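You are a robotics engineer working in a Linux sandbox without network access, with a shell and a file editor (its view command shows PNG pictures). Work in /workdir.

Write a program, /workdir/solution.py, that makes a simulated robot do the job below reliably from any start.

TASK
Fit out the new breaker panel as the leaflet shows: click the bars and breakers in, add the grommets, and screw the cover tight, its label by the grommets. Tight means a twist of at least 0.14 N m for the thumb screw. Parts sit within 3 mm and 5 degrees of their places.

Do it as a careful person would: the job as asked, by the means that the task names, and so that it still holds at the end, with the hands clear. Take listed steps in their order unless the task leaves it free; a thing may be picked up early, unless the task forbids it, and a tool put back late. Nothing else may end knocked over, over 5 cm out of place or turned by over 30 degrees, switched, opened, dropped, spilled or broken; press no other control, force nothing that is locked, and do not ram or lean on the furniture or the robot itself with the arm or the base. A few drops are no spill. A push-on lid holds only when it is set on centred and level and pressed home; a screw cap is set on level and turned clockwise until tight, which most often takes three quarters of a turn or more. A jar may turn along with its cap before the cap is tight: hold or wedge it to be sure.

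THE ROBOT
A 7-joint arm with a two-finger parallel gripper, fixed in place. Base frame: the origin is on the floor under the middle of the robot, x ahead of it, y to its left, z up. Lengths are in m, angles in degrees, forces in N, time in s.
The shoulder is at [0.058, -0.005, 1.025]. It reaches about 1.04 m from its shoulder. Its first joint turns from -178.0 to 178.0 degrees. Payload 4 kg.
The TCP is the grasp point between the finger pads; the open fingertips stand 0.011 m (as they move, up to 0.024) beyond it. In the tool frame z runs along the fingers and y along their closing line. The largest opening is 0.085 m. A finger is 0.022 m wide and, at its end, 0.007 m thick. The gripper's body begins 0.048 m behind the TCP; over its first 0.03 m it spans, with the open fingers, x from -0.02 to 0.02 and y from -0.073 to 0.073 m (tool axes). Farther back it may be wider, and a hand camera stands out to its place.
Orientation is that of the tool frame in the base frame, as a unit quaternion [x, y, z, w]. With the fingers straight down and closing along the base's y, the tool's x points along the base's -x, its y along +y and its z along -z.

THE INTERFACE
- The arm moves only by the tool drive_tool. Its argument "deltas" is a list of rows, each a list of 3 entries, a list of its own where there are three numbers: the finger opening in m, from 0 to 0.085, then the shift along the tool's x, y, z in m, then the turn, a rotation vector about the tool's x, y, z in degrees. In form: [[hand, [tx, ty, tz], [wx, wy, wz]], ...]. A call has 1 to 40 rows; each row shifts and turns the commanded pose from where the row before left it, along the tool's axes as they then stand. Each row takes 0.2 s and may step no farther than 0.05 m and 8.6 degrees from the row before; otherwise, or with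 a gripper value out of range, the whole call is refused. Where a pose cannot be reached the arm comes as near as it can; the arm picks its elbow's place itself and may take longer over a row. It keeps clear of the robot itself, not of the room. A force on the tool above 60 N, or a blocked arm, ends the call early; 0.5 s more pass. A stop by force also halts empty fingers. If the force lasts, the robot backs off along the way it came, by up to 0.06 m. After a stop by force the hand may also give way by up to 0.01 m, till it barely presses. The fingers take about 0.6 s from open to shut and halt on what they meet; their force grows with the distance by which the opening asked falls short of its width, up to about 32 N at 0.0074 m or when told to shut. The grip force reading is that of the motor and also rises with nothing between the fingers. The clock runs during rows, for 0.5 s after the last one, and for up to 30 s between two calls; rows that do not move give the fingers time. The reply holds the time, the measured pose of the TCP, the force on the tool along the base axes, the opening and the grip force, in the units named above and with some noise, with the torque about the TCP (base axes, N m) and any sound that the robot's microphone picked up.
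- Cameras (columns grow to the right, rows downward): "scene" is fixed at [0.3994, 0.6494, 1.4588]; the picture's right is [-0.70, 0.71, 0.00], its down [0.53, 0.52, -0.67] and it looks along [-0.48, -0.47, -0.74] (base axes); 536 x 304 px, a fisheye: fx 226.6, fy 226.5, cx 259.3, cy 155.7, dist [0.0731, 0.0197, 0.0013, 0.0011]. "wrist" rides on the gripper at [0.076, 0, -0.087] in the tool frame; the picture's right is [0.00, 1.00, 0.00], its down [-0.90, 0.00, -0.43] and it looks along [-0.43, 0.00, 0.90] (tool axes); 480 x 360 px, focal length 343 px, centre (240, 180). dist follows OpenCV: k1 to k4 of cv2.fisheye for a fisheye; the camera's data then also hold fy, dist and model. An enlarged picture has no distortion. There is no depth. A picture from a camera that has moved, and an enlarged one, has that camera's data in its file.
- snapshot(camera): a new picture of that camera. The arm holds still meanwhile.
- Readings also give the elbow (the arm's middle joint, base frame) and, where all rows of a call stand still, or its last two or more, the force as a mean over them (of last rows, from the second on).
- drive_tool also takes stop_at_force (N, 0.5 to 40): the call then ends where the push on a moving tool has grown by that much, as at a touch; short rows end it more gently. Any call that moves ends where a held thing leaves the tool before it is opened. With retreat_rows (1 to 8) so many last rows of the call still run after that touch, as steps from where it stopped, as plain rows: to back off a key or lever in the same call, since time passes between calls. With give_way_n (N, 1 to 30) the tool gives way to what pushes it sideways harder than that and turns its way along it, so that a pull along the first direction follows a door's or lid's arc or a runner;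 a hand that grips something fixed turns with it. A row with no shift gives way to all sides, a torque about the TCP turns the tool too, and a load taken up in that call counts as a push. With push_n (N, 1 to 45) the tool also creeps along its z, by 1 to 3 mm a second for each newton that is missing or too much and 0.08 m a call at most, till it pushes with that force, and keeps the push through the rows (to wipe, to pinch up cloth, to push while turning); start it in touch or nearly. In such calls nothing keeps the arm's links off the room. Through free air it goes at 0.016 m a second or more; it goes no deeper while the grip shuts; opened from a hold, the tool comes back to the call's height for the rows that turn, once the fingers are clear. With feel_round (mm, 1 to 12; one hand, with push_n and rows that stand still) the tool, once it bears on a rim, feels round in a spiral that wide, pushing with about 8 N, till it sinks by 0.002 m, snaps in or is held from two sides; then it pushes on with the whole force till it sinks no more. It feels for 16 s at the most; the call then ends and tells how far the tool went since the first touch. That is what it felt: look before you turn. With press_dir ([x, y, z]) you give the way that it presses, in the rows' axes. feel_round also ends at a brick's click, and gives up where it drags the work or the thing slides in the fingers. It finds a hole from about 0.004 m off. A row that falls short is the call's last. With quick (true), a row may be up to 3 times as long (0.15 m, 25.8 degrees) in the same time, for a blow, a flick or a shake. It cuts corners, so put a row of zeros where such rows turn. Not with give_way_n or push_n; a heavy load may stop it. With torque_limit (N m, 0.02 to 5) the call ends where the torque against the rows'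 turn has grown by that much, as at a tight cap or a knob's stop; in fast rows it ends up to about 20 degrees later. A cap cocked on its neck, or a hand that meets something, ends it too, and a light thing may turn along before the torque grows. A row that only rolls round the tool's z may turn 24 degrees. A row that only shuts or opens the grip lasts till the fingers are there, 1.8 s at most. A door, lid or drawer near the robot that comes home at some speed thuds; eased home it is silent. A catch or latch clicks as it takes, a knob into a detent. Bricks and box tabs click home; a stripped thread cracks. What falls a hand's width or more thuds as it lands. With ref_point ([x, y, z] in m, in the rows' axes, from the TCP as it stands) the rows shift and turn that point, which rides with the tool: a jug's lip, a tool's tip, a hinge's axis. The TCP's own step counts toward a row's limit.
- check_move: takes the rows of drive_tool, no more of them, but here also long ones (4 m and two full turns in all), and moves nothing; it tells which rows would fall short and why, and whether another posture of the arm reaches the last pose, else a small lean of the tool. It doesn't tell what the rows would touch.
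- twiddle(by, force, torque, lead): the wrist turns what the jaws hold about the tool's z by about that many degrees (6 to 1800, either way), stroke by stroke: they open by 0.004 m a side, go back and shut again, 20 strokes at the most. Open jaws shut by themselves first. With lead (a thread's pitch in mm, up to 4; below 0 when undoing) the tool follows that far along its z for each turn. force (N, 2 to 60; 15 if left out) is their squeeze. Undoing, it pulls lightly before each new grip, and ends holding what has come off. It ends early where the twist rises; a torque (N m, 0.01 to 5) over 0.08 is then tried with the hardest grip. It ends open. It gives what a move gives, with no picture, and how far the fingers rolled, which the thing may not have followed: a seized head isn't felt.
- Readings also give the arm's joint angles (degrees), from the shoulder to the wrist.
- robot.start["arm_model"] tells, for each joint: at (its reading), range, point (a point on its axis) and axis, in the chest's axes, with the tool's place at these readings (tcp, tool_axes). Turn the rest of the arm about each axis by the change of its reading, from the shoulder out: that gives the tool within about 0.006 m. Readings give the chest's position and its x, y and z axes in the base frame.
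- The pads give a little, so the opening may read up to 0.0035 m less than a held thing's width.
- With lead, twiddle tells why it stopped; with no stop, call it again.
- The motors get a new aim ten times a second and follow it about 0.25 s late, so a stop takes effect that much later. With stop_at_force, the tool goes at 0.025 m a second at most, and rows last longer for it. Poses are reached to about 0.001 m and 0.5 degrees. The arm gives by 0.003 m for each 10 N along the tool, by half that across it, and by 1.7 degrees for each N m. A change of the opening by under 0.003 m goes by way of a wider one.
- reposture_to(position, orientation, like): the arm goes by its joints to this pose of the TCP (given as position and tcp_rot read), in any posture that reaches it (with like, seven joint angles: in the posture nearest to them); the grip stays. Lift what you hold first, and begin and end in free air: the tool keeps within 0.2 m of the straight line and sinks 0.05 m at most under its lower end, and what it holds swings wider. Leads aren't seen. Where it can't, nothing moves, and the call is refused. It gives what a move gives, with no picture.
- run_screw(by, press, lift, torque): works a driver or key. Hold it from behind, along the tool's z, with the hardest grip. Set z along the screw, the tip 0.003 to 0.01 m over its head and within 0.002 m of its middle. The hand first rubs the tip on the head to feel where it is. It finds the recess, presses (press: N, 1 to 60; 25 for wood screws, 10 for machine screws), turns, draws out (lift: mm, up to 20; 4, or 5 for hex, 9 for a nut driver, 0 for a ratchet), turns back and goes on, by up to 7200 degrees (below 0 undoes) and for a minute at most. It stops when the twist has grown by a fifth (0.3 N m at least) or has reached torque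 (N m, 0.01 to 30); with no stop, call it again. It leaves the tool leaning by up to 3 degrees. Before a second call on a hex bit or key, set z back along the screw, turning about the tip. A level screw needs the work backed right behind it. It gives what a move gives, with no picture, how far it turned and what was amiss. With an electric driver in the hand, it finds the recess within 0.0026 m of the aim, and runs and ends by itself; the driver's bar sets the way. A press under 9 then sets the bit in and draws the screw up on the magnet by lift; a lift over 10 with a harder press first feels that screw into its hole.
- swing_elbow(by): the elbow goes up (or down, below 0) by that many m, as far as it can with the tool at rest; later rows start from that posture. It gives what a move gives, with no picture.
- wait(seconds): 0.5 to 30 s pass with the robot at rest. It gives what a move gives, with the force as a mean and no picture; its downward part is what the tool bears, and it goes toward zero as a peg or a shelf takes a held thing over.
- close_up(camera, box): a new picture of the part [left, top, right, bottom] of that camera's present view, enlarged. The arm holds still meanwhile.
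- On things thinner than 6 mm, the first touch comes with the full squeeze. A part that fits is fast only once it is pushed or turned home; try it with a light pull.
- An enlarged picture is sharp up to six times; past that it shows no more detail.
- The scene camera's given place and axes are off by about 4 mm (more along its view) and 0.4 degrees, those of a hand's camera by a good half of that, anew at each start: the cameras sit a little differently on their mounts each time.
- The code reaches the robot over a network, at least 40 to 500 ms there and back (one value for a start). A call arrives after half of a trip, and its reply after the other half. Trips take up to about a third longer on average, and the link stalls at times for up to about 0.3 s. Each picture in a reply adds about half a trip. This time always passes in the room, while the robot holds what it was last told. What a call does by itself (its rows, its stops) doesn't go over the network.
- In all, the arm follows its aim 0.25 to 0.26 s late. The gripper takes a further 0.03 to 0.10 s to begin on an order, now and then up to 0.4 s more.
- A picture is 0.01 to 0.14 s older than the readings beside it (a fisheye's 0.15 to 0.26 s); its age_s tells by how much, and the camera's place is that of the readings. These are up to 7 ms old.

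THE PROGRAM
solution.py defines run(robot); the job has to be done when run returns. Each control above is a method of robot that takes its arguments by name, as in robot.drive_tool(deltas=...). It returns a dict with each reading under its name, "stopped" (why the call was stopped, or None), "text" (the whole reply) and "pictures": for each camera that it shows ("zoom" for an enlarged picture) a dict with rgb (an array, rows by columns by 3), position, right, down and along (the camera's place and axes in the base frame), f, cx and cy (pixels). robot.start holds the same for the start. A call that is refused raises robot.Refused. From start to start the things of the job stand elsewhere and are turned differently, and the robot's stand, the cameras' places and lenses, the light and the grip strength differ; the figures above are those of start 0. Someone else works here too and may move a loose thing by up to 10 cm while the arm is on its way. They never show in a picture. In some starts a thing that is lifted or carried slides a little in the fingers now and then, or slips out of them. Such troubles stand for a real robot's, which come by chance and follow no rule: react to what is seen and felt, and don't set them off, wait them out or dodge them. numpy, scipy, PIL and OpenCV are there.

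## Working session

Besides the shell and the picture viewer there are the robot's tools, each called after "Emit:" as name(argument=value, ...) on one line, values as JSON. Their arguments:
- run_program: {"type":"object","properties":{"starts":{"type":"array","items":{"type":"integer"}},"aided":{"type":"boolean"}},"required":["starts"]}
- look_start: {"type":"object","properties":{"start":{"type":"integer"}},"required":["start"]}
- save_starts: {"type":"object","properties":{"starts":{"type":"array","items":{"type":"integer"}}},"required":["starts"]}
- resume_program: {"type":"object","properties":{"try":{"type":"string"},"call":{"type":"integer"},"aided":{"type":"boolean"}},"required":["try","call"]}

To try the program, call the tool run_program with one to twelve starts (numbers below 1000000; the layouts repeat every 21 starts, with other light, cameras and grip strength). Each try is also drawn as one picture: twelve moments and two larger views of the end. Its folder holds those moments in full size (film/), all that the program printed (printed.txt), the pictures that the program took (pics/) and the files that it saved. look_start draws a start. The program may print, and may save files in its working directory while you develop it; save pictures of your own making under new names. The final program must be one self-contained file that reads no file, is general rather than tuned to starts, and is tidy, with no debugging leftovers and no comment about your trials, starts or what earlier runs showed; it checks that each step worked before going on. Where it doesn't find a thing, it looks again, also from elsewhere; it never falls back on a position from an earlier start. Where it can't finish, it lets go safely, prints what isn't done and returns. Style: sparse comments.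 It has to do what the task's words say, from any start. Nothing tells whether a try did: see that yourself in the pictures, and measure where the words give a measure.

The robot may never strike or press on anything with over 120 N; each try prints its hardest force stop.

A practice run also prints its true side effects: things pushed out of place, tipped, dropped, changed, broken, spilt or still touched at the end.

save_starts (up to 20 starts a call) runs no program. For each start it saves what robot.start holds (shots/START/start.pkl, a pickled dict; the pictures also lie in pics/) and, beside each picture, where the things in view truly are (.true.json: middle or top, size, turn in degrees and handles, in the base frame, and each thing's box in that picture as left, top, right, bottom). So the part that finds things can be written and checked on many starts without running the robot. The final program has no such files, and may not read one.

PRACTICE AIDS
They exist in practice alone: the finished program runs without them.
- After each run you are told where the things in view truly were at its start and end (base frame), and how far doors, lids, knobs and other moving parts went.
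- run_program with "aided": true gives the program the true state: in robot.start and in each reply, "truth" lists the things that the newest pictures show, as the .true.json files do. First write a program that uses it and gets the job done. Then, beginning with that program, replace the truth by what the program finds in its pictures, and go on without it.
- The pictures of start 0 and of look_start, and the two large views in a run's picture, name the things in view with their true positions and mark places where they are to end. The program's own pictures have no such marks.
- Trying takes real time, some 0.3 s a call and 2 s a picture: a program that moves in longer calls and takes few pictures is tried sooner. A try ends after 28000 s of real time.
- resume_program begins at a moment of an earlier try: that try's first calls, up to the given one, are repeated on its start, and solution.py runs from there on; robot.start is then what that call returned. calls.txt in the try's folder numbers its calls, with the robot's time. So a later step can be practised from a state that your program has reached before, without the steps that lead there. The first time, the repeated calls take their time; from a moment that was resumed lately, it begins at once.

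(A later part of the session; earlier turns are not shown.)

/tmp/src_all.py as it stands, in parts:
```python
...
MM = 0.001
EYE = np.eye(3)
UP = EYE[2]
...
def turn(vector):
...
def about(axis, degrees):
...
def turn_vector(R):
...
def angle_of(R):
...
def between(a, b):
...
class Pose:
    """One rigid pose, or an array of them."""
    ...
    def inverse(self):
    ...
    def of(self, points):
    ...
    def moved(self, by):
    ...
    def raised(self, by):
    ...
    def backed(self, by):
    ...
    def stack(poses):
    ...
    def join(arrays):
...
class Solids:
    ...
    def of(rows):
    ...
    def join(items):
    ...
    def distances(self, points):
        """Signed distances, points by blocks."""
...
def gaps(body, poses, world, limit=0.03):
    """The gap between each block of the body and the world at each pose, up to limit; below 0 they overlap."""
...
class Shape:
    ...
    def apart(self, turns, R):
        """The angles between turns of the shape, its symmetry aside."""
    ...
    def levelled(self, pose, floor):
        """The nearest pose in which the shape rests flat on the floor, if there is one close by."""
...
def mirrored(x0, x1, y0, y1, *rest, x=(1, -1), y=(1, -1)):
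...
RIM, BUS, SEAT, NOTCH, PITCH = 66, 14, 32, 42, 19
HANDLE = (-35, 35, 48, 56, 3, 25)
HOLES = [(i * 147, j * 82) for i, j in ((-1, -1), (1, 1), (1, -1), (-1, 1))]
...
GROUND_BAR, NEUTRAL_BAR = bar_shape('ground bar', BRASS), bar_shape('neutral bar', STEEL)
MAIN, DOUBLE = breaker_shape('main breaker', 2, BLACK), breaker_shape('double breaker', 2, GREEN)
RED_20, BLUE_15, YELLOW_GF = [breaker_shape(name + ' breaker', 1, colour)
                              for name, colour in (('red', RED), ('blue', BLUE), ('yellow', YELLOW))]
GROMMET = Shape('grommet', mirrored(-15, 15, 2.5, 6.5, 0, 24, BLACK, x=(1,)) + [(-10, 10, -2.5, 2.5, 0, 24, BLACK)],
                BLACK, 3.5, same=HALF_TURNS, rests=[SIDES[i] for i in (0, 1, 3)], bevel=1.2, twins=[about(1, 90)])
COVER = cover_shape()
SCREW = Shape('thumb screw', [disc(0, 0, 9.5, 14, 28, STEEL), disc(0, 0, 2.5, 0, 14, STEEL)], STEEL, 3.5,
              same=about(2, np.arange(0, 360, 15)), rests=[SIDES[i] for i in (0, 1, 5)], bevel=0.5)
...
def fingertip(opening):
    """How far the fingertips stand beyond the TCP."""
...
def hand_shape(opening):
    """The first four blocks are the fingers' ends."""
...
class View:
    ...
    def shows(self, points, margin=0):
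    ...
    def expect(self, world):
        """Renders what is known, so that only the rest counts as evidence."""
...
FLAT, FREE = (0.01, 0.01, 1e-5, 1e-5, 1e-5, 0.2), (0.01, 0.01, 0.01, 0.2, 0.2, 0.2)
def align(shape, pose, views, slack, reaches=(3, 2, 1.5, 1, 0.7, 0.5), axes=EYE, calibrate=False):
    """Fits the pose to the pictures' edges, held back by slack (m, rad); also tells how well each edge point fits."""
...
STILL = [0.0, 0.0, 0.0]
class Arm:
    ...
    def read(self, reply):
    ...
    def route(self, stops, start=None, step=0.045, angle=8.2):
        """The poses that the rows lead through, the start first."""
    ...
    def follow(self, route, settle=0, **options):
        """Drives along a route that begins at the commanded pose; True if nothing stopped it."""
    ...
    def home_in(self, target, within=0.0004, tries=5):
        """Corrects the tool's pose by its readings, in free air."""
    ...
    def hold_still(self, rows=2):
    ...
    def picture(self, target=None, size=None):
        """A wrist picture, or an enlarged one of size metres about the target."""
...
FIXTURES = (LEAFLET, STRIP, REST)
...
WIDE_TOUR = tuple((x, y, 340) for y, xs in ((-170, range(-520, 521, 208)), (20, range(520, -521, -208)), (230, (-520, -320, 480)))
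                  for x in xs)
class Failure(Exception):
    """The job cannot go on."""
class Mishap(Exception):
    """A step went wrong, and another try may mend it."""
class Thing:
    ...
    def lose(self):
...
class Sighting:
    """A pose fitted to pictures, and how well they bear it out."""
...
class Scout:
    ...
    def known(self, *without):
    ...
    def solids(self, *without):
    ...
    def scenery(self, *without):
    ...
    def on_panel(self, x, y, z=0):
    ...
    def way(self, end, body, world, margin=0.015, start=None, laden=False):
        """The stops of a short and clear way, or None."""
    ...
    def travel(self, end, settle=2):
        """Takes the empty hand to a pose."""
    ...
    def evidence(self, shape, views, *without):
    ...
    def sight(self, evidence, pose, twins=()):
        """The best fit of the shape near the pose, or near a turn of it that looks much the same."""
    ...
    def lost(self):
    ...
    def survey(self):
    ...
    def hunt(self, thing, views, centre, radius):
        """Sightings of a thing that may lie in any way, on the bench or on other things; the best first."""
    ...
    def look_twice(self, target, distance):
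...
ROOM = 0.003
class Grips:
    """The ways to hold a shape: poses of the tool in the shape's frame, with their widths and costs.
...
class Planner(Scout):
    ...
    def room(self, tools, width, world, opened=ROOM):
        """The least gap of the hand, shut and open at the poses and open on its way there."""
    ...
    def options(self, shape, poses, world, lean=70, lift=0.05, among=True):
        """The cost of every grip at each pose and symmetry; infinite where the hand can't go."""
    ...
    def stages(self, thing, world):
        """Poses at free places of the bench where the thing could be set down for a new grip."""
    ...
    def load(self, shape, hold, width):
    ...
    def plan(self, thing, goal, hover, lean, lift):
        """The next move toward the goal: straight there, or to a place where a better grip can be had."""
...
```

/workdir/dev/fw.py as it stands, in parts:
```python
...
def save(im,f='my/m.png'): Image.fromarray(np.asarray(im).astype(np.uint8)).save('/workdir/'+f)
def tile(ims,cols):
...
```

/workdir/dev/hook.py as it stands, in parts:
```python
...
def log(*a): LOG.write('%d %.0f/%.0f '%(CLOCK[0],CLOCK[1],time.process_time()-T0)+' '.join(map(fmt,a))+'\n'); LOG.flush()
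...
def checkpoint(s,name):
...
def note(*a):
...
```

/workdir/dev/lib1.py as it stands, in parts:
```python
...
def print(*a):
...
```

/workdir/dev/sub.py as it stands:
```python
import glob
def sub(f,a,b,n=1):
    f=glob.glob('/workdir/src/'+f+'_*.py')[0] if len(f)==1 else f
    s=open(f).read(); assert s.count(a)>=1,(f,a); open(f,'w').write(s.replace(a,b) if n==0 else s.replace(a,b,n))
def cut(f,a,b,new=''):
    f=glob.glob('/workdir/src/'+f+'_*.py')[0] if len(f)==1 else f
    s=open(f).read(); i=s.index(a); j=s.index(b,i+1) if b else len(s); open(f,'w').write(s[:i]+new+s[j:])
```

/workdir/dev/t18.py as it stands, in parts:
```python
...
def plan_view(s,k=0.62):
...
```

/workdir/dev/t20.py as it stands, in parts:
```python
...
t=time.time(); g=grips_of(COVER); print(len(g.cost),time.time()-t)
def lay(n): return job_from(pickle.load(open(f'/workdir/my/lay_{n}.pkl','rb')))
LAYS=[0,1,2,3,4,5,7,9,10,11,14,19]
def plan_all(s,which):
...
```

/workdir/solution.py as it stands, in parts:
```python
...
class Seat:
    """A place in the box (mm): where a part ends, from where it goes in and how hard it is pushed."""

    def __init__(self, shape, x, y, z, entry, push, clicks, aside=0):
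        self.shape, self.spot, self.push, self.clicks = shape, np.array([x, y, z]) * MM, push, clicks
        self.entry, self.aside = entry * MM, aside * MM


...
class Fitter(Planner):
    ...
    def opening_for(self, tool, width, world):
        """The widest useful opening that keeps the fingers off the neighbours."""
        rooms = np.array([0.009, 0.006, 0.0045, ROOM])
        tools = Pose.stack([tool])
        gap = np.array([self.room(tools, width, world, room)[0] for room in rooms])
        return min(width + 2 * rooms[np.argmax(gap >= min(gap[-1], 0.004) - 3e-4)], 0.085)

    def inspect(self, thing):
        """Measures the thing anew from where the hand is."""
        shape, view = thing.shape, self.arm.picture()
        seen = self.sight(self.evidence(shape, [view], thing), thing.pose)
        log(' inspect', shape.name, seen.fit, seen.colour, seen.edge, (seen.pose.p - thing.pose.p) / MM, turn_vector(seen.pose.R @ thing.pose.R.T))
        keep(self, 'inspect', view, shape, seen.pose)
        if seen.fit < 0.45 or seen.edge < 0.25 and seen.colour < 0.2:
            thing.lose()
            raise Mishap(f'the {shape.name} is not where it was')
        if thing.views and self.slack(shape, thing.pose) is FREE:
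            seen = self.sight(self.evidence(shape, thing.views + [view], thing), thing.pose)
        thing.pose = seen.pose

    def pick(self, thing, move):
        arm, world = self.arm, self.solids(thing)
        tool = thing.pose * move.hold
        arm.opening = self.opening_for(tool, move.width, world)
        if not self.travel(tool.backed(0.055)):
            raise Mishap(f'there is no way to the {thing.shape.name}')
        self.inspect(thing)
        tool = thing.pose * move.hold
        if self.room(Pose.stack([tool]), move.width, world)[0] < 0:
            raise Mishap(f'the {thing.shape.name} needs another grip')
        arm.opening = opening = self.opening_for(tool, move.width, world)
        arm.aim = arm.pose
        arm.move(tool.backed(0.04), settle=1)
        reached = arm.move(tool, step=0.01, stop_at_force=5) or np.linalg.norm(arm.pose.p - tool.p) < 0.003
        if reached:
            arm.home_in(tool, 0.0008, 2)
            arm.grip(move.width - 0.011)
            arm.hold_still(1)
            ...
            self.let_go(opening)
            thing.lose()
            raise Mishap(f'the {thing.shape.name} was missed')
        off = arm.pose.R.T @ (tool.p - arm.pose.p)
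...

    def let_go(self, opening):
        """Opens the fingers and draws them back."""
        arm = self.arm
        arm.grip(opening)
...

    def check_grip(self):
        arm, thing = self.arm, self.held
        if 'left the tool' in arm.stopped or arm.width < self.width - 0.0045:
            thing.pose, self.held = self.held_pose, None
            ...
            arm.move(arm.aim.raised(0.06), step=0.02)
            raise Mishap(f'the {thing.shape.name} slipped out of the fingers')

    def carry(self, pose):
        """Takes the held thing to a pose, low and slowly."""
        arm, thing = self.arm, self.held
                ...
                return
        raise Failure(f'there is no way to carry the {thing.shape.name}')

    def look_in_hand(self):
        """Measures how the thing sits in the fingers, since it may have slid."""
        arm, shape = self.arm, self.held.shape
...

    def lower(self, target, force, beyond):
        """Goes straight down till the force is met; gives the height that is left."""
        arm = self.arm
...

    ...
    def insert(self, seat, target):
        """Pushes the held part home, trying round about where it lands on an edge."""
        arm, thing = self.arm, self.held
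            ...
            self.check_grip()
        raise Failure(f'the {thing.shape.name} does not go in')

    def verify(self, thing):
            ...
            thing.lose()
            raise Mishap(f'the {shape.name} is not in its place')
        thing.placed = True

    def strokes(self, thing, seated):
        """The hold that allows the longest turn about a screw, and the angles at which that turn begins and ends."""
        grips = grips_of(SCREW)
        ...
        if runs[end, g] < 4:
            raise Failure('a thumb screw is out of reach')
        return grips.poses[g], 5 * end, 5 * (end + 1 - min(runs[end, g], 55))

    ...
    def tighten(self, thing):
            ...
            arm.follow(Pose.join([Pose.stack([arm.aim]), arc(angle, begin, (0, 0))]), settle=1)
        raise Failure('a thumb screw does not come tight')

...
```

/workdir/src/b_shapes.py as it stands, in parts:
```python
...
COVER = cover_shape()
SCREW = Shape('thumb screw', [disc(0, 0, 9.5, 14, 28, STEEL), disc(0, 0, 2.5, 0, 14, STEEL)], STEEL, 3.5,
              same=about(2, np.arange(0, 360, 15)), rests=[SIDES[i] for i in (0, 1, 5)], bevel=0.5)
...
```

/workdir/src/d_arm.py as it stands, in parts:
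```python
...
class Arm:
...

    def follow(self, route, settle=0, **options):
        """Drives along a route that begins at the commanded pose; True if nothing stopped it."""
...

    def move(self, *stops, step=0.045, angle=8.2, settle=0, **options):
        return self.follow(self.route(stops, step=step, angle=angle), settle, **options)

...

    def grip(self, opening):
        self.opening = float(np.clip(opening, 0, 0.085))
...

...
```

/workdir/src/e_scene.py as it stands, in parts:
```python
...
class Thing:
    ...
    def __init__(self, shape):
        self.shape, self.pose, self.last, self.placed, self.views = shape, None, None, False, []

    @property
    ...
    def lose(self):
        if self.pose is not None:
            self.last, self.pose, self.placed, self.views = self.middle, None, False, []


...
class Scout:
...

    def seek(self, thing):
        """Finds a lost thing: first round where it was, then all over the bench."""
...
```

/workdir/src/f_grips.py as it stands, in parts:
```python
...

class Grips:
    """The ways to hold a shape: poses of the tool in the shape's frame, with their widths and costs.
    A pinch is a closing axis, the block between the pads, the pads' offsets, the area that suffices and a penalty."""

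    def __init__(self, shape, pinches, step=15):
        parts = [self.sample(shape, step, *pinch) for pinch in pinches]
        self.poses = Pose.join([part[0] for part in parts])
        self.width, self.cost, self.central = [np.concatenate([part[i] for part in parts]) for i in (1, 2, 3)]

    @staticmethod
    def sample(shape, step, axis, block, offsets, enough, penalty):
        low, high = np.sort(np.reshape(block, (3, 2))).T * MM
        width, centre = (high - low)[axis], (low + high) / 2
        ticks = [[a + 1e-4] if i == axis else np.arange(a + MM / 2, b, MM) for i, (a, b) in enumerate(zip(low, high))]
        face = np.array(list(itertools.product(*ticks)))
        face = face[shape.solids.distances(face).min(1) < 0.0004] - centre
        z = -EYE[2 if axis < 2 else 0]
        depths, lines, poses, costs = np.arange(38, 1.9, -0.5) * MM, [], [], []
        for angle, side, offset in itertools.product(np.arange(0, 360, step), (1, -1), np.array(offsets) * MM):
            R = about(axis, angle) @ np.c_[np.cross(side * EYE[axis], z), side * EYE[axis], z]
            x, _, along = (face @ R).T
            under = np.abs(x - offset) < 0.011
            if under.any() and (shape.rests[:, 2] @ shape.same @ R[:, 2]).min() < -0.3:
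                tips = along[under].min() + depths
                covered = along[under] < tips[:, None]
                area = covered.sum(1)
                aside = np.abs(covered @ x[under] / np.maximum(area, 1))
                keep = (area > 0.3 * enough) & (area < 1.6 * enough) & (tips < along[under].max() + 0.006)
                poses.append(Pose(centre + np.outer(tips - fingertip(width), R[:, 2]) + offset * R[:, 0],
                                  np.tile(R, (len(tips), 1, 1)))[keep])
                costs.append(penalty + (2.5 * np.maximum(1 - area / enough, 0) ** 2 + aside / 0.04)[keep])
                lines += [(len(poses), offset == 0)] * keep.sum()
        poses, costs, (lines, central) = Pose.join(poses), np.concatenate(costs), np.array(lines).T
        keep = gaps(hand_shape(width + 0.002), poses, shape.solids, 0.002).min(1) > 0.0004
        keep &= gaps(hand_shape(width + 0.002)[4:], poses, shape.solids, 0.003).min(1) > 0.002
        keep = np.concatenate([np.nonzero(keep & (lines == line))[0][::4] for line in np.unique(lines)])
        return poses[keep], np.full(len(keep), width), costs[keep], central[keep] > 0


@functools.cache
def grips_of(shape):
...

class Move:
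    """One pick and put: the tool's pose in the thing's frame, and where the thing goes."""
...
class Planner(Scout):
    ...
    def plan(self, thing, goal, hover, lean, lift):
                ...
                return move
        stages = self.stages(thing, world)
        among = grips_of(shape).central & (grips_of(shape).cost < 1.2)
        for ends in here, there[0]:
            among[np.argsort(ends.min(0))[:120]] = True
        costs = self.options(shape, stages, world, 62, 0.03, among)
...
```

```bash
cd /workdir/dev; cp -r ../src ../my/src_016; python3 - <<'EOF'
from sub import *
# ---- arm
cut('d','    def follow(self','    def move(self','''    def follow(self, route, settle=0, grips=(), **options):
        """Drives along a route that begins at the commanded pose; True if nothing stopped it.
        grips lists after how many rows the fingers go to a new opening."""
        steps = route[:-1].inverse() * route[1:]
        rows, grips, heard = [], dict(grips), ''
        for i, (shift, twist) in enumerate(zip(steps.p, turn_vector(steps.R))):
            if i in grips:
                self.opening = grips[i]
                rows.append([self.opening, STILL, STILL])
            rows.append([self.opening, shift.tolist(), twist.tolist()])
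        rows += [[self.opening, STILL, STILL]] * settle
        for first in range(0, len(rows), 40):
            self.read(self.robot.drive_tool(deltas=rows[first:first + 40], **options))
            heard = self.heard = heard + self.heard
            if self.stopped:
                self.aim = self.pose
                return False
        self.aim = route[-1]
        if np.linalg.norm(self.force) < 7 and not options:
            off = self.pose.p - self.aim.p
            note('off', route.p[-1] - route.p[0], off, turn_vector(self.pose.R @ self.aim.R.T), self.bias, settle, self.joints)
            if np.linalg.norm(off) > 0.006 or angle_of(self.pose.R @ self.aim.R.T) > 3:
                self.aim, self.stopped = self.pose, 'fell short'
                return False
            self.aim = Pose(self.aim.p + 0.25 * off, turn(0.25 * turn_vector(self.pose.R @ self.aim.R.T)) @ self.aim.R)
        return True

''')
sub('d','''    def grip(self, opening):''','''    def feel_down(self, force, width):
        """Presses straight down and feels round for a way in."""
        reply = self.read(self.robot.drive_tool(deltas=[[self.opening, STILL, STILL]] * 3, push_n=force, feel_round=width,
                                                press_dir=(self.pose.R.T @ -UP).tolist()))
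        log('  feel', reply['text'][:400].replace('\\n', ' | '))
        self.aim = self.pose

    def grip(self, opening):''')
# ---- grips
cut('f','class Grips:','class Move:','''class Grips:
    """The ways to hold a shape: poses of the tool in the shape's frame, with their widths and costs.
    A pinch is a closing axis, the block between the pads, the pads' offsets, the area that suffices and a penalty."""

    def __init__(self, shape, pinches, step=15):
        parts = [self.sample(shape, step, *pinch) for pinch in pinches]
        self.poses = Pose.join([part[0] for part in parts])
        self.width, self.cost, self.central = [np.concatenate([part[i] for part in parts]) for i in (1, 2, 3)]

    @staticmethod
    def sample(shape, step, axis, block, offsets, enough, penalty, balance=None):
        low, high = np.sort(np.reshape(block, (3, 2))).T * MM
        width, centre = (high - low)[axis], (low + high) / 2
        ticks = [[a + 1e-4] if i == axis else np.arange(a + MM / 2, b, MM) for i, (a, b) in enumerate(zip(low, high))]
        face = np.array(list(itertools.product(*ticks)))
        face = face[shape.solids.distances(face).min(1) < 0.0004] - centre
        z = -EYE[2 if axis < 2 else 0]
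        depths, lines, poses, costs = np.arange(38, 1.9, -0.5) * MM, [], [], []
        for angle, side, offset in itertools.product(np.arange(0, 360, step), (1, -1), np.array(offsets) * MM):
            R = about(axis, angle) @ np.c_[np.cross(side * EYE[axis], z), side * EYE[axis], z]
            x, _, along = (face @ R).T
            under = np.abs(x - offset) < 0.011
            if under.any() and (shape.rests[:, 2] @ shape.same @ R[:, 2]).min() < -0.3:
                tips = along[under].min() + depths
                covered = along[under] < tips[:, None]
                area = covered.sum(1)
                spots = covered @ face[under] / np.maximum(area, 1)[:, None]
                aside = np.abs(spots @ R[:, 0]) / 0.04 if balance is None else np.abs(spots[:, 1 - axis] - balance) / 0.004
                keep = (area > 0.3 * enough) & (area < 1.6 * enough) & (tips < along[under].max() + 0.006) & (aside < 2)
                poses.append(Pose(centre + np.outer(tips - fingertip(width), R[:, 2]) + offset * R[:, 0],
                                  np.tile(R, (len(tips), 1, 1)))[keep])
                costs.append(penalty + (2.5 * np.maximum(1 - area / enough, 0) ** 2 + aside)[keep])
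                lines += [(len(poses), offset == 0)] * keep.sum()
        poses, costs, (lines, central) = Pose.join(poses), np.concatenate(costs), np.array(lines).T
        keep = gaps(hand_shape(width + 0.002), poses, shape.solids, 0.002).min(1) > 0.0004
        keep &= gaps(hand_shape(width + 0.002)[4:], poses, shape.solids, 0.003).min(1) > 0.002
        keep = np.concatenate([np.nonzero(keep & (lines == line))[0][::4] for line in np.unique(lines)])
        return poses[keep], np.full(len(keep), width), costs[keep], central[keep] > 0


@functools.cache
def grips_of(shape):
    if shape is COVER:
        offsets = np.arange(-12, 13, 3)
        ends = [(0, block, offsets, 70, 1.5, 0.004) for block in mirrored(115, 160, -23, 23, 0, 3, y=(1,))]
        sides = [(1, block, offsets, 70, 1.5, 0) for block in mirrored(-115, 115, 23, 95, 0, 3, x=(1,))]
        return Grips(shape, [(1, HANDLE, (-16, -8, 0, 8, 16), 380, 0), (0, HANDLE, (-6, 0, 6), 120, 1.5)] + ends + sides, 7.5)
    if shape is SCREW:
        return Grips(shape, [(1, (-2, 2, -9.5, 9.5, 14, 28), (-5, 0, 5), 44, 0)])
    if shape is GROMMET:
        block = (-15, 15, -6.5, 6.5, 0, 24)
        return Grips(shape, [(1, block, (-5, 0, 5), 300, 0), (0, block, (0,), 110, 0.3), (2, block, (0,), 170, 0.3)])
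    if shape in (GROUND_BAR, NEUTRAL_BAR):
        return Grips(shape, [(axis, (-70, 70, -6, 6, 0, 14), (-54, -36, -20, -8, 0, 8, 20, 36, 54), 220, 0) for axis in (1, 2)])
    w = shape.solids.half[0, 0] / MM
    return Grips(shape, [(1, (-w, w, -22, 22, 49.5, 60), (-8, -6, -4, 0, 4, 6, 8), 150, 0),
                         (1, (-w, w, -38, 38, 0, 49.5), (-12, -6, 0, 6, 12), 300, 0.6),
                         (0, (-w, w, -38, 38, 0, 60), (-28, -14, 0, 14, 28), 400, 0.2),
                         (2, (-w, w, -3, 22, 0, 60), (-4, 0, 4), 250, 1)])


''')
sub('f','''        stages = self.stages(thing, world)
''','''        stages = self.stages(thing, world)
        if not len(stages):
            return None
''')
# ---- scene
sub('e','''        self.shape, self.pose, self.last, self.placed, self.views = shape, None, None, False, []
''','''        self.shape, self.pose, self.last, self.views = shape, None, None, []
        self.placed = self.fast = False
''')
sub('e','''        if self.pose is not None:
            self.last,''','''        if self.pose is not None and not self.fast:
            self.last,''')
cut('e','    def seek(self, thing):',None,'''    def review(self, views, centre, radius, *without):
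        """Gives up the places of things near the centre that the pictures no longer bear out."""
        for thing in self.known(*without):
            if thing.shape not in FIXTURES and not thing.fast and np.linalg.norm(thing.middle - centre) < radius \\
                    and any(view.shows(thing.middle, 25) for view in views):
                seen = Sighting(self.evidence(thing.shape, views, thing), thing.pose, FLAT, (3, 2, 1.5, 1))
                log(' review', thing.shape.name, len(views), seen.share, seen.fit, seen.colour, seen.edge, (seen.pose.p - thing.pose.p) / MM)
                if seen.share > 0.2 * len(views) and seen.fit < 0.42 and seen.edge < 0.2:
                    thing.lose()

    def seek(self, thing):
        """Finds a lost thing: first round where it was, then all over the bench."""
        self.arm.grip(0.085)
        shape, big = thing.shape, thing.shape.radius
        spots = [np.r_[thing.last[:2], self.table + 0.03]] * 2 if thing.last is not None else []
        for spot in spots + [self.on_panel(x, y, 30) for x, y, _ in WIDE_TOUR]:
            views = self.look_twice(spot, 0.3 + big)
            self.review(views, spot, 0.25)
            for rough in self.hunt(thing, views, spot, 0.2)[:2]:
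                if rough.fit > 0.5 and rough.colour > 0.1:
                    thing.pose = rough.pose
                    views = self.look_twice(thing.middle, 0.17 + big)
                    found = self.hunt(thing, views, thing.middle, 0.03 + big)
                    found.append(self.sight(self.evidence(shape, views, thing), rough.pose, shape.twins))
                    best = max(found, key=lambda seen: seen.merit)
                    thing.pose, thing.views = best.pose if best.sound else None, views
                    if best.sound:
                        keep(self, 'found', views[-1], shape, best.pose)
                        return
        raise Failure(f'a {shape.name} is nowhere to be found')

    def measure(self, thing):
        """Measures a thing from two sides."""
        views = self.look_twice(thing.middle, 0.2 + thing.shape.radius)
        seen = self.sight(self.evidence(thing.shape, views, thing), thing.pose)
        log(' measure', thing.shape.name, seen.fit, seen.colour, seen.edge, (seen.pose.p - thing.pose.p) @ self.panel.R / MM, turn_vector(seen.pose.R @ thing.pose.R.T) @ self.panel.R)
        keep(self, 'measure', views[-1], thing.shape, seen.pose)
        if not seen.sound:
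            thing.lose()
            raise Mishap(f'the {thing.shape.name} is not where it was')
        thing.pose, thing.views = seen.pose, views
''')
EOF
cat > ../src/g_job.py <<'EOF'
# ---------------------------------------------------------------- handling

HEAD, THREAD, LEAD = 0.019, 0.005, 0.0008
TIGHT = 0.2
TRIES = ((1, 0), (-1, 0), (0, 1), (0, -1), (1, 1), (-1, -1), (1, -1), (-1, 1), (2, 0), (-2, 0), (0, 2), (0, -2))


class Seat:
    """A place in the box (mm): where a part ends, from where it goes in and how hard it is pushed."""

    def __init__(self, shape, x, y, z, entry, push, clicks=False, aside=0):
        self.shape, self.spot, self.push, self.clicks = shape, np.array([x, y, z]) * MM, push, clicks
        self.entry, self.aside, self.thing = entry * MM, aside * MM, None

    @property
    def filled(self):
        return self.thing is not None and self.thing.placed


def leaflet_seats():
    """Bars, breakers from the left, grommets, cover and screws, in the leaflet's order."""
    seats = [Seat(NEUTRAL_BAR, 0, 65, SEAT, 5.5, 10, True), Seat(GROUND_BAR, 0, -65, SEAT, 5.5, 10, True)]
    left = -6 * PITCH
    for shape in (MAIN, DOUBLE, RED_20, BLUE_15, YELLOW_GF, RED_20, RED_20, BLUE_15, YELLOW_GF, BLUE_15):
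        width = PITCH * (2 if shape in (MAIN, DOUBLE) else 1)
        seats.append(Seat(shape, left + width / 2, 0, BUS, 6.5, 14, True, 15))
        left += width
    seats += [Seat(GROMMET, x, -93, NOTCH, RIM - NOTCH, 8) for x in (-80, 0, 80)]
    seats += [Seat(COVER, 0, 0, RIM, 10, 4)]
    return seats + [Seat(SCREW, x, y, RIM - 6, 9, 3) for x, y in HOLES]


class Fitter(Planner):
    def __init__(self, robot):
        super().__init__(robot)
        self.seats = leaflet_seats()
        self.held = self.hold = self.width = None

    @property
    def held_pose(self):
        return self.arm.pose * self.hold.inverse()

    def opening_for(self, tool, width, world):
        """The widest useful opening that keeps the fingers off the neighbours."""
        rooms = np.array([0.009, 0.006, 0.0045, ROOM])
        tools = Pose.stack([tool])
        gap = np.array([self.room(tools, width, world, room)[0] for room in rooms])
        return min(width + 2 * rooms[np.argmax(gap >= min(gap[-1], 0.004) - 3e-4)], 0.085)

    def inspect(self, thing):
        """Measures the thing anew from where the hand is."""
        shape, view = thing.shape, self.arm.picture()
        seen = Sighting(self.evidence(shape, [view], thing), thing.pose, FLAT, (4, 3, 2, 1.5, 1, 0.7))
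        log(' inspect', shape.name, seen.fit, seen.colour, seen.edge, (seen.pose.p - thing.pose.p) / MM, turn_vector(seen.pose.R @ thing.pose.R.T)[2])
        keep(self, 'inspect', view, shape, seen.pose)
        if seen.fit < 0.45 or seen.edge < 0.25 and seen.colour < 0.2:
            thing.lose()
            raise Mishap(f'the {shape.name} is not where it was')
        if thing.views and self.slack(shape, thing.pose) is FREE:
            seen = self.sight(self.evidence(shape, thing.views + [view], thing), thing.pose)
        thing.pose = seen.pose
        self.review([view], thing.middle, 0.15, thing)
        if self.lost():
            raise Mishap('a neighbour is not where it was')

    def pick(self, thing, move):
        arm, world = self.arm, self.solids(thing)
        tool = thing.pose * move.hold
        arm.opening = self.opening_for(tool, move.width, world)
        if not self.travel(tool.backed(0.055)):
            raise Mishap(f'there is no way to the {thing.shape.name}')
        self.inspect(thing)
        tool = thing.pose * move.hold
        if self.room(Pose.stack([tool]), move.width, world)[0] < 0:
            raise Mishap(f'the {thing.shape.name} needs another grip')
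        arm.opening = opening = self.opening_for(tool, move.width, world)
        arm.aim = arm.pose
        arm.move(tool.backed(0.04), settle=1)
        reached = arm.move(tool, step=0.01, stop_at_force=5) or np.linalg.norm(arm.pose.p - tool.p) < 0.003
        if reached:
            arm.home_in(tool, 0.0008, 2)
            arm.grip(move.width - 0.011)
            arm.hold_still(1)
        log(' grip', reached, arm.width / MM, (arm.pose.p - tool.p) / MM, arm.force)
        if not reached or not -0.004 < arm.width - move.width < 0.0028:
            self.let_go(opening)
            thing.lose()
            raise Mishap(f'the {thing.shape.name} was missed')
        off = arm.pose.R.T @ (tool.p - arm.pose.p)
        twist = turn_vector(arm.pose.R.T @ tool.R)
        self.hold = move.hold * Pose(off * [1, 0, 1], about(1, twist[1])).inverse()
        self.held, self.width, thing.views = thing, move.width, []

    def let_go(self, opening):
        """Opens the fingers and draws them back."""
        arm = self.arm
        arm.grip(opening)
        self.held = None
        arm.move(arm.aim.backed(0.025), step=0.008, stop_at_force=8)
        arm.move(arm.aim.backed(0.03), step=0.015, settle=2)

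    def check_grip(self):
        arm, thing = self.arm, self.held
        if 'left the tool' in arm.stopped or arm.width < self.width - 0.0045:
            thing.pose, self.held = self.held_pose, None
            log(' DROP', thing.shape.name, self.panel.inverse().of(thing.middle) / MM, arm.width, arm.heard)
            thing.lose()
            arm.move(arm.aim.raised(0.06), step=0.02)
            raise Mishap(f'the {thing.shape.name} slipped out of the fingers')

    def carry(self, pose):
        """Takes the held thing to a pose, low and slowly."""
        arm, thing = self.arm, self.held
        for margin in (0.03,) * (thing.shape is COVER) + (0.014, 0.009, 0.005):
            stops = self.way(pose * self.hold, self.load(thing.shape, self.hold, self.width), self.solids(thing), margin, laden=True)
            arrived = stops and arm.move(*stops, step=0.02, angle=4 if thing.shape is COVER else 8.2, settle=2)
            log(' carry', arrived, arm.force, arm.moment, stops and [q.p[2] - self.table for q in stops], arm.stopped)
            self.check_grip()
            if arrived:
                return
        raise Failure(f'there is no way to carry the {thing.shape.name}')

    def look_in_hand(self):
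        """Measures how the thing sits in the fingers, since it may have slid."""
        arm, shape = self.arm, self.held.shape
        arm.hold_still(1)
        self.check_grip()
        view = arm.picture().expect(self.scenery(self.held))

        def fit(pose, slack):
            pose, fits = align(shape, pose, [view], slack, (2, 1.5, 1, 0.5, 0.3, 0.3), arm.pose.R)
            return fits.mean(), pose

        slack = (0.003, 0.0005, 0.003, 0.05, 0.05, 0.005) if shape is COVER else (0.002, 0.0001, 0.002, 0.002, 0.03, 0.002)
        steady = fit(self.held_pose, (0.0007, 0.0001, 0.0001, 0.002, 0.002, 0.002))[0]
        slid, pose = max((fit(self.held_pose.raised(-slide), slack) for slide in (0, 0.003, 0.006, 0.009)), key=lambda f: f[0])
        log(' in hand', shape.name, steady, slid, (pose.of(shape.middle) - self.held_pose.of(shape.middle)) @ self.panel.R / MM, turn_vector(arm.pose.R.T @ pose.R @ self.held_pose.R.T @ arm.pose.R))
        keep(self, 'hand', view, shape, self.held_pose)
        if slid > max(steady + 0.12, 0.5):
            self.hold = pose.inverse() * arm.pose

    def lower(self, target, force, beyond):
        """Goes straight down till the force is met; gives the height that is left."""
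        arm = self.arm
        arm.move(arm.aim.raised(target.p[2] - self.held_pose.p[2] - beyond), step=0.004, stop_at_force=force, settle=1)
        log(' lower', (self.held_pose.p - target.p) @ self.panel.R / MM, arm.force, arm.heard, arm.stopped[:50])
        self.check_grip()
        return self.held_pose.p[2] - target.p[2]

    def feel(self, target, force):
        self.arm.feel_down(force, 3)
        log(' felt', (self.held_pose.p - target.p) @ self.panel.R / MM, self.arm.force, self.arm.heard)
        self.check_grip()
        return self.held_pose.p[2] - target.p[2]

    def hover(self, pose, within=0.0004):
        self.arm.move(pose * self.hold, step=0.008, settle=1)
        self.check_grip()
        self.arm.home_in(pose * self.hold, within)
        self.check_grip()

    def release(self):
        thing, arm = self.held, self.arm
        thing.pose = self.held_pose
        self.let_go(self.opening_for(arm.pose, self.width, self.solids(thing)))

    def set_down(self, target):
        thing = self.held
        self.carry(target.raised(0.012))
        self.look_in_hand()
        self.hover(target.raised(0.005), 0.001)
        self.lower(target, 5 if thing.shape is COVER else 2, 0.03)
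        self.release()
        thing.pose = thing.shape.levelled(thing.pose, self.table) or thing.pose

    def holds_fast(self):
        """Tries the part with a light pull."""
        arm = self.arm
        held = not arm.move(arm.aim.raised(0.008), step=0.002, stop_at_force=5)
        log(' pull', held, arm.force, arm.stopped[:50])
        self.check_grip()
        return held

    def push_in(self, seat, target, feeling):
        """One try at pushing the held part home from where it hovers."""
        arm = self.arm
        left = self.lower(target, seat.push, 0.008)
        for _ in range(feeling):
            if 'snap' not in arm.heard and left > 0.0025:
                left = self.feel(target, seat.push)
        if not seat.clicks:
            return left < (0.01 if seat.shape is GROMMET else 0.0025)
        if 'snap' not in arm.heard and left < 0.0035:
            left = self.lower(target, 2 * seat.push, 0.014)
        return 'snap' in arm.heard or left < 0.001 and self.holds_fast()

    def insert(self, seat, target):
        """Pushes the held part home, trying round about where it lands on an edge."""
        arm, thing = self.arm, self.held
        for i, (dx, dy) in enumerate(((0, 0),) * 2 + TRIES):
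            if i in (0, 1, 4, 8):
                self.look_in_hand()
            self.hover(target.moved(self.panel.R @ [dx * MM, dy * MM, seat.entry + 0.003]))
            if self.push_in(seat, target, (i < 2 and seat.shape is not COVER) * (1 + (seat.shape is SCREW))):
                self.release()
                thing.pose, thing.fast = target, seat.clicks
                return
            arm.move(arm.aim.raised(target.p[2] + seat.entry + 0.005 - self.held_pose.p[2]), step=0.005)
            self.check_grip()
        raise Failure(f'the {thing.shape.name} does not go in')

    def verify(self, thing):
        """Looks whether the part sits where it was put."""
        shape, target = thing.shape, thing.pose
        if shape is COVER:
            self.measure(thing)
            holes = np.c_[HOLES, np.zeros(4)] * MM
            off = thing.pose.of(holes) - target.of(holes)
            log(' holes', off @ self.panel.R / MM)
            if np.linalg.norm(off[:, :2], axis=1).max() > 0.0022 or np.abs(off[:, 2]).max() > 0.0025:
                raise Mishap('the cover is not in its place')
            thing.pose = Pose(np.r_[thing.pose.p[:2], target.p[2]], about(2, thing.pose.yaw))
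        else:
            view = self.arm.picture()
            slack = (0.0007, 0.0007, 0.004) if shape is SCREW else (0.003,) * 3
            seen = Sighting(self.evidence(shape, [view], thing), target, slack + (0.03,) * 3, (3, 2, 1.5, 1, 0.7))
            keep(self, 'placed', view, shape, target)
            off, twist = seen.pose.of(shape.middle) - thing.middle, between(seen.pose.R[:, 2], target.R[:, 2])
            log(' verify', seen.fit, seen.colour, seen.edge, off @ self.panel.R / MM, turn_vector(seen.pose.R @ target.R.T) @ self.panel.R)
            if not thing.fast and (seen.fit < 0.45 or np.linalg.norm(off) > 0.0028 or twist > 5):
                thing.lose()
                raise Mishap(f'the {shape.name} is not in its place')
        thing.placed = True

    def sits_in(self, thing, goal):
        shape = thing.shape
        return np.linalg.norm(thing.middle - goal.of(shape.middle)) < 0.002 and shape.apart(thing.pose.R, goal.R) < 4

    def install(self, seat):
        shape, goal, thing = seat.shape, self.panel * Pose(seat.spot), None
        hover = self.panel.R @ [seat.aside, 0, seat.entry + 0.012]
        for _ in range(12):
            try:
                while self.lost():
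                    self.seek(self.lost()[0])
                loose = [other for other in self.things if other.shape is shape and not other.placed]
                loose.sort(key=lambda other: (other is not thing, np.linalg.norm(other.middle - goal.p)))
                if shape in (GROMMET, SCREW) and self.sits_in(loose[0], goal):
                    seat.thing, loose[0].pose, loose[0].placed = loose[0], goal, True
                    return
                if shape is COVER and not loose[0].views:
                    self.measure(loose[0])
                for thing in loose:
                    move = self.plan(thing, goal, hover, 47, 0.085 if seat.aside else 0.045)
                    if move:
                        break
                else:
                    raise Failure(f'there is no grip for the {shape.name}')
                self.pick(thing, move)
                if move.final:
                    self.carry(move.target.moved(hover))
                    self.insert(seat, move.target)
                    self.verify(thing)
                    seat.thing = thing
                    return
                self.set_down(move.target)
            except Mishap as mishap:
                log('MISHAP', mishap)
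        raise Failure(f'the {shape.name} could not be fitted')

    def strokes(self, thing, seated):
        """The hold that allows the longest turn about a screw, and the angles at which that turn begins and ends."""
        grips = grips_of(SCREW)
        costs = self.options(SCREW, seated * Pose(np.zeros((3, 3)), about(2, [0, 5, 10])), self.solids(thing), 65, 0.01)
        easy = costs.transpose(1, 0, 2).reshape(72, -1) < grips.cost + 3
        runs = np.zeros(easy.shape)
        for i in range(144):
            runs[i % 72] = (runs[(i - 1) % 72] + 1) * easy[i % 72]
        merit = 2 * np.log(np.clip(runs, 0.01, 50)) - 2 * grips.cost - 2 * grips.poses.R[:, 2, 2]
        merit -= 20 * np.linalg.norm(grips.poses.p[:, :2], axis=1)
        end, g = np.unravel_index(merit.argmax(), merit.shape)
        log(' strokes', runs[end, g] * 5 - 5, grips.poses.p[g] / MM, grips.poses.R[g, :, 2], grips.cost[g])
        if runs[end, g] < 4:
            raise Failure('a thumb screw is out of reach')
        return grips.poses[g], 5 * end, 5 * (end + 1 - min(runs[end, g], 55))

    def tighten(self, seat):
        """Turns the screw stroke by stroke till the twist stops the wrist twice."""
        arm, thing = self.arm, seat.thing
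        seated = self.panel * Pose(seat.spot - UP * THREAD)
        hold, begin, end = self.strokes(thing, seated)
        pace = 18 if np.linalg.norm(hold.p[:2]) < MM and hold.R[2, 2] < -0.999 else 8.2

        def arc(a, b, pace, sink=0):
            angles = np.linspace(a, b, int(abs(b - a) / pace) + 2)
            return seated * Pose(np.outer(np.linspace(0, sink, len(angles)), -UP), about(2, angles)) * hold

        arm.opening = opening = HEAD + 0.009
        there = arc(begin, end, pace)[0]
        if not self.travel(there.raised(0.03)) or not arm.move(there, step=0.008, stop_at_force=5):
            raise Failure('there is no way to a thumb screw')
        turned = stops = 0
        while turned < 4000:
            if np.linalg.norm(arm.pose.p - there.p) > 0.002:
                arm.home_in(there, 0.001, 2)
            stroke = arc(begin, end, pace, 0.0003 + (begin - end) / 360 * LEAD)
            through = arm.follow(Pose.join([Pose.stack([arm.pose]), stroke]), grips={1: 0}, torque_limit=TIGHT, quick=pace > 10)
            angle = begin - (begin - (seated.inverse() * arm.pose * hold.inverse()).yaw + 10) % 360 + 10
            turned += begin - angle
            log('  stroke', int(turned), arm.width / MM, arm.force, (arm.pose.p - arc(angle, angle, 1).p[0]) / MM, arm.stopped[:30], arm.heard)
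            if abs(arm.width - HEAD) > 0.004:
                break
            stops += not through and 'torque' in arm.stopped and turned > 1500
            if stops == 2:
                arm.grip(opening)
                arm.move(arm.aim.raised(0.04), step=0.01)
                thing.pose, thing.fast = seated, True
                return
            arm.follow(Pose.join([Pose.stack([arm.pose]), arc(angle, begin, max(pace, 12))[1:]]), 1, {0: opening}, quick=True)
            log('  back', (arm.pose.p - there.p) / MM, arm.force, arm.stopped[:30])
        arm.grip(opening)
        arm.move(arm.aim.raised(0.04), step=0.01)
        raise Failure('a thumb screw does not come tight')

    def fit_out(self):
        self.survey()
        for seat in self.seats:
            if seat.shape is COVER:
                self.review(self.look_twice(self.on_panel(0, -60, 60), 0.3), self.panel.p, 0.2)
            for earlier in self.seats[:self.seats.index(seat) + 1]:
                if not earlier.filled:
                    self.install(earlier)
            checkpoint(self, str(self.seats.index(seat)))
        for seat in self.seats[-len(HOLES):]:
            self.tighten(seat)
EOF
cat > t26.py <<'EOF'
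from t20 import *
for n in LAYS[int(sys.argv[1])::2]:
    print('LAYOUT',n); s=lay(n); QUIET[0]=0; plan_all(s,[15,16,17,18,19])
    for seat in s.seats[-4:]:
        th=[t for t in s.things if t.shape is SCREW and t.pose and np.linalg.norm(t.pose.p-s.panel.of(seat.spot))<0.003]
        try: s.strokes(th[0] if th else None,s.panel*Pose(seat.spot-UP*THREAD))
        except Failure as e: print(e)
EOF
export OMP_NUM_THREADS=1; (python3 t26.py 0 > /tmp/a0.txt 2>&1 & python3 t26.py 1 > /tmp/a1.txt 2>&1; wait); cat /tmp/a0.txt /tmp/a1.txt | sed 's/-0\.000/0/g; s/0\.000/0/g; s/thumb screw/scr/' | cut -c1-140
```

```text
5688 2.812986373901367
LAYOUT 0
move cover [-400.0 -25.0 7.6] cost 10.7 w 0.045 hold [137.5 -4.2 18.4] [0 0.707 -0.707] lean 44.9 45
move cover final cost 0.897 w 0.008 hold [-7.4 52.0 32.0] [0.383 0 -0.924] lean 22.5 22.5
move scr final cost 0.138 w 0.019 hold [1.3 4.8 39.3] [0 0 -1.000] lean 0115 0115
move scr final cost 3.19 w 0.019 hold [-10.9 2.9 39.4] [0.683 -0.183 -0.707] lean 45 45
move scr final cost 0.392 w 0.019 hold [-0.1 -0.3 41.6] [0.067 0.250 -0.966] lean 15 15
move scr final cost 0.717 w 0.019 hold [10.2 2.7 40.9] [-0.250 -0.067 -0.966] lean 15 15
 strokes 285 [0.0 0.0 39.3] [0 0 -1.000] 0
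 strokes 85 [-12.7 0.0 40.8] [0.707 0 -0.707] 0.174
 strokes 135 [-6.8 0.0 42.7] [0.500 0 -0.866] 0.0733
 strokes 275 [0.0 0.0 39.3] [0 0 -1.000] 0
LAYOUT 2
move cover [-375.0 150.0 7.6] cost 4.83 w 0.008 hold [9.3 52.0 30.1] [-0.500 0 -0.866] lean 29.8 30
move cover final cost 1.26 w 0.008 hold [2.2 52.0 31.1] [-0.131 0 -0.991] lean 7.5 7.5
move scr final cost 0.296 w 0.019 hold [4.3 2.5 41.3] [0 0 -1.000] lean 0115 0115
move scr final cost 1.02 w 0.019 hold [0.2 -0.3 41.6] [-0.129 0.224 -0.966] lean 15 15
move scr final cost 0.193 w 0.019 hold [0.0 0.0 39.3] [0 0 -1.000] lean 0115 0115
 strokes 275 [0.0 0.0 39.3] [0 0 -1.000] 0
 strokes 125 [-0.3 0.0 41.6] [0.259 0 -0.966] 0.00697
 strokes 300 [0.0 0.0 39.3] [0 0 -1.000] 0
 strokes 270 [0.0 0.0 39.3] [0 0 -1.000] 0
LAYOUT 4
move cover [-400.0 100.0 7.6] cost 7.45 w 0.07 hold [0.0 55.2 21.8] [0 -0.383 -0.924] lean 22.4 22.5
move cover final cost 1.24 w 0.008 hold [-2.2 52.0 31.1] [0.131 0 -0.991] lean 7.5 7.5
move scr final cost 0.343 w 0.019 hold [3.5 3.5 41.3] [0 0 -1.000] lean 0115 0115
move scr final cost 1.21 w 0.019 hold [-0.8 -0.2 43.5] [0.250 0.067 -0.966] lean 15 15
move scr final cost 0.325 w 0.019 hold [-4.8 -1.3 43.3] [0 0 -1.000] lean 0115 0115
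move scr final cost 0.424 w 0.019 hold [4.8 1.3 39.3] [0 0 -1.000] lean 0115 0115
 strokes 270 [0.0 0.0 39.3] [0 0 -1.000] 0
 strokes 125 [-6.8 0.0 42.7] [0.500 0 -0.866] 0.0733
 strokes 295 [0.0 0.0 39.3] [0 0 -1.000] 0
 strokes 265 [0.0 0.0 39.3] [0 0 -1.000] 0
LAYOUT 7
move cover [-375.0 150.0 7.6] cost 7.39 w 0.008 hold [-39.0 52.0 27.3] [0.866 0 -0.500] lean 60 60
move cover final cost 0.494 w 0.008 hold [-2.2 52.0 31.1] [0.131 0 -0.991] lean 7.5 7.5
move scr final cost 0.221 w 0.019 hold [1.3 4.8 39.3] [0 0 -1.000] lean 0115 0115
move scr final cost 0.946 w 0.019 hold [-5.6 -1.5 41.0] [0.483 0.129 -0.866] lean 30 30
move scr final cost 0.372 w 0.019 hold [-5.0 -1.3 40.3] [0.250 0.067 -0.966] lean 15 15
move scr final cost 0.375 w 0.019 hold [0.0 5.0 39.3] [0 0 -1.000] lean 0115 0115
 strokes 285 [0.0 0.0 39.3] [0 0 -1.000] 0
 strokes 90 [6.8 0.0 42.7] [-0.500 0 -0.866] 0.0733
 strokes 170 [-0.3 0.0 41.6] [0.259 0 -0.966] 0.00697
 strokes 275 [0.0 0.0 39.3] [0 0 -1.000] 0
LAYOUT 10
move cover final cost 2.09 w 0.008 hold [-12.0 52.0 29.6] [0.609 0 -0.793] lean 37.4 37.5
move scr final cost 0.516 w 0.019 hold [0.8 0.2 43.5] [-0.250 -0.067 -0.966] lean 15 15
move scr final cost 0.707 w 0.019 hold [-0.6 -0.6 43.5] [0.183 0.183 -0.966] lean 15 15
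move scr final cost 0.314 w 0.019 hold [5.0 0.0 43.3] [0 0 -1.000] lean 0115 0115
move scr final cost 0.538 w 0.019 hold [-4.8 -1.3 43.3] [0 0 -1.000] lean 0115 0115
 strokes 280 [0.0 0.0 39.3] [0 0 -1.000] 0
 strokes 295 [0.0 0.0 39.3] [0 0 -1.000] 0
 strokes 305 [0.0 0.0 39.3] [0 0 -1.000] 0
 strokes 270 [0.0 0.0 39.3] [0 0 -1.000] 0
LAYOUT 14
NONE cover
move scr final cost 0.443 w 0.019 hold [-0.1 -0.3 41.6] [0.067 0.250 -0.966] lean 15 15
move scr final cost 2.41 w 0.019 hold [-9.8 -5.6 39.4] [0.612 0.354 -0.707] lean 45 45
move scr final cost 0.584 w 0.019 hold [0.6 -0.6 43.5] [-0.183 0.183 -0.966] lean 15 15
move scr final cost 0.784 w 0.019 hold [0.0 0.9 43.5] [0 -0.259 -0.966] lean 15 15
 strokes 280 [0.0 0.0 39.3] [0 0 -1.000] 0
 strokes 85 [-12.7 0.0 40.8] [0.707 0 -0.707] 0.174
 strokes 135 [-6.8 0.0 42.7] [0.500 0 -0.866] 0.0733
 strokes 275 [0.0 0.0 39.3] [0 0 -1.000] 0
5688 2.6895251274108887
LAYOUT 1
NONE cover
move scr final cost 0.396 w 0.019 hold [0.0 5.0 43.3] [0 0 -1.000] lean 0115 0115
move scr final cost 1.05 w 0.019 hold [4.1 -4.1 41.0] [-0.354 0.354 -0.866] lean 30 30
move scr final cost 0.732 w 0.019 hold [0.2 -0.8 43.5] [-0.067 0.250 -0.966] lean 15 15
move scr final cost 0.568 w 0.019 hold [2.5 -4.3 43.3] [0 0 -1.000] lean 0115 0115
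 strokes 285 [0.0 0.0 39.3] [0 0 -1.000] 0
 strokes 90 [6.8 0.0 42.7] [-0.500 0 -0.866] 0.0733
 strokes 170 [-0.3 0.0 41.6] [0.259 0 -0.966] 0.00697
 strokes 275 [0.0 0.0 39.3] [0 0 -1.000] 0
LAYOUT 3
move cover [-375.0 150.0 7.6] cost 5.87 w 0.008 hold [17.2 52.0 27.2] [-0.793 0 -0.609] lean 52.7 52.5
move cover final cost 1.26 w 0.008 hold [-2.2 52.0 31.1] [0.131 0 -0.991] lean 7.5 7.5
move scr final cost 0.249 w 0.019 hold [-4.8 -1.3 41.3] [0 0 -1.000] lean 0115 0115
move scr final cost 1.88 w 0.019 hold [-3.9 -6.7 44.4] [0.250 0.433 -0.866] lean 30 30
move scr final cost 0.726 w 0.019 hold [0.8 -0.2 43.5] [-0.250 0.067 -0.966] lean 15 15
move scr final cost 0.479 w 0.019 hold [4.8 -1.3 41.3] [0 0 -1.000] lean 0115 0115
 strokes 285 [0.0 0.0 39.3] [0 0 -1.000] 0
 strokes 90 [6.8 0.0 42.7] [-0.500 0 -0.866] 0.0733
 strokes 305 [0.0 0.0 39.3] [0 0 -1.000] 0
 strokes 275 [0.0 0.0 39.3] [0 0 -1.000] 0
LAYOUT 5
move cover final cost 1.28 w 0.008 hold [-4.3 52.0 29.9] [0.259 0 -0.966] lean 15 15
move scr final cost 0.184 w 0.019 hold [-4.3 -2.5 41.3] [0 0 -1.000] lean 0115 0115
move scr final cost 1.43 w 0.019 hold [-0.7 -0.4 43.5] [0.224 0.129 -0.966] lean 15 15
move scr final cost 0.172 w 0.019 hold [0.0 0.0 39.3] [0 0 -1.000] lean 0115 0115
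move scr final cost 0.457 w 0.019 hold [-3.5 3.5 41.3] [0 0 -1.000] lean 0115 0115
 strokes 270 [0.0 0.0 39.3] [0 0 -1.000] 0
 strokes 125 [-6.8 0.0 42.7] [0.500 0 -0.866] 0.0733
 strokes 295 [0.0 0.0 39.3] [0 0 -1.000] 0
 strokes 265 [0.0 0.0 39.3] [0 0 -1.000] 0
LAYOUT 9
move cover [-400.0 -25.0 7.6] cost 9.58 w 0.008 hold [35.5 52.0 25.3] [-0.866 0 -0.500] lean 59.9 60
move cover final cost 2.43 w 0.008 hold [-13.2 52.0 31.2] [0.609 0 -0.793] lean 37.5 37.5
move scr final cost 0.195 w 0.019 hold [0.0 0.0 41.3] [0 0 -1.000] lean 0115 0115
move scr final cost 2.17 w 0.019 hold [0.0 6.8 42.7] [0 -0.500 -0.866] lean 30 30
move scr final cost 0.344 w 0.019 hold [-4.5 -2.6 40.3] [0.224 0.129 -0.966] lean 15 15
move scr final cost 0.668 w 0.019 hold [0.0 10.5 40.9] [0 -0.259 -0.966] lean 15 15
 strokes 265 [0.0 0.0 39.3] [0 0 -1.000] 0
 strokes 95 [-12.7 0.0 40.8] [0.707 0 -0.707] 0.174
 strokes 160 [-0.3 0.0 41.6] [0.259 0 -0.966] 0.00697
 strokes 125 [-0.3 0.0 41.6] [0.259 0 -0.966] 0.00697
LAYOUT 11
move cover [-400.0 -25.0 7.6] cost 9.18 w 0.07 hold [0.0 59.9 24.2] [0 -0.609 -0.793] lean 37.7 37.5
move cover final cost 1.88 w 0.008 hold [-10.3 52.0 31.9] [0.500 0 -0.866] lean 30 30
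move scr final cost 0.568 w 0.019 hold [-0.9 0.0 43.5] [0.259 0 -0.966] lean 15 15
move scr final cost 1.81 w 0.019 hold [-8.0 -8.0 39.4] [0.500 0.500 -0.707] lean 45 45
move scr final cost 0.604 w 0.019 hold [-9.1 -5.3 40.9] [0.224 0.129 -0.966] lean 15 15
move scr final cost 0.605 w 0.019 hold [-5.2 0.0 40.3] [0.259 0 -0.966] lean 15 15
 strokes 275 [0.0 0.0 39.3] [0 0 -1.000] 0
 strokes 80 [-12.7 0.0 40.8] [0.707 0 -0.707] 0.174
 strokes 115 [-0.3 0.0 41.6] [0.259 0 -0.966] 0.00697
 strokes 155 [-0.3 0.0 41.6] [0.259 0 -0.966] 0.00697
LAYOUT 19
move cover [-400.0 -25.0 7.6] cost 16.5 w 0.072 hold [11.6 -59.0 15.1] [-0.866 0 -0.500] lean 59.9 60
move cover final cost 0.735 w 0.008 hold [-4.8 52.0 31.8] [0.259 0 -0.966] lean 15 15
move scr final cost 0.414 w 0.019 hold [5.0 0.0 43.3] [0 0 -1.000] lean 0115 0115
move scr final cost 0.944 w 0.019 hold [1.5 -5.6 41.0] [-0.129 0.483 -0.866] lean 30 30
move scr final cost 0.629 w 0.019 hold [0.6 0.6 43.5] [-0.183 -0.183 -0.966] lean 15 15
move scr final cost 0.554 w 0.019 hold [-4.8 -1.3 43.3] [0 0 -1.000] lean 0115 0115
 strokes 280 [0.0 0.0 39.3] [0 0 -1.000] 0
 strokes 75 [6.8 0.0 42.7] [-0.500 0 -0.866] 0.0733
 strokes 160 [-0.3 0.0 41.6] [0.259 0 -0.966] 0.00697
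 strokes 270 [0.0 0.0 39.3] [0 0 -1.000] 0
```

```bash
cd /workdir/dev; cat > t27.py <<'EOF'
from t20 import *
ims=[]
for n in [0,1,14,19,11,9]:
    s=lay(n); plan_all(s,[]) if 0 else None
    im=plan_view(s,0.5); cv2.putText(im,str(n),(5,20),0,.7,(0,0,0)); ims.append(im)
    c=next(t for t in s.things if t.shape is COVER); print(n,s.panel.inverse().of(c.pose.p)/MM,c.pose.yaw-s.panel.yaw,s.panel.inverse().of(s.arm.shoulder)/MM, s.arm.upper,s.arm.fore,s.arm.wrist)
save(tile(ims,2))
EOF
OMP_NUM_THREADS=1 python3 t27.py
```

```text
5688 1.8332297801971436
0 [356.66 -59.82  18.58] -72.85656912328277 [-458.46 -546.3   284.36] 0.4208091729038235 0.3144609514709259 0.30740008080154074
1 [381.25 -30.36  11.93] -32.87756381589266 [-450.15 -480.75  284.29] 0.4208845566185578 0.3144177316882748 0.3073004041381129
14 [340.98   8.55  13.  ] -5.836206419821806 [-458.16 -547.82  284.35] 0.42080001188212907 0.3144032283549264 0.30740014544275845
19 [380.03 -82.72  18.34] -97.63310298723 [-408.89 -546.84  284.47] 0.4207453980734668 0.3144795382850846 0.3073002101518845
11 [371.98 -57.49  18.27] 113.33148281151036 [-406.2  -598.47  284.4 ] 0.4209043834411801 0.3143976144947668 0.30750016155084625
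9 [288.88 -33.35  18.67] -90.7114201628092 [-308.44 -647.21  284.53] 0.42071189667039355 0.31443345877943707 0.30770027445903225
```

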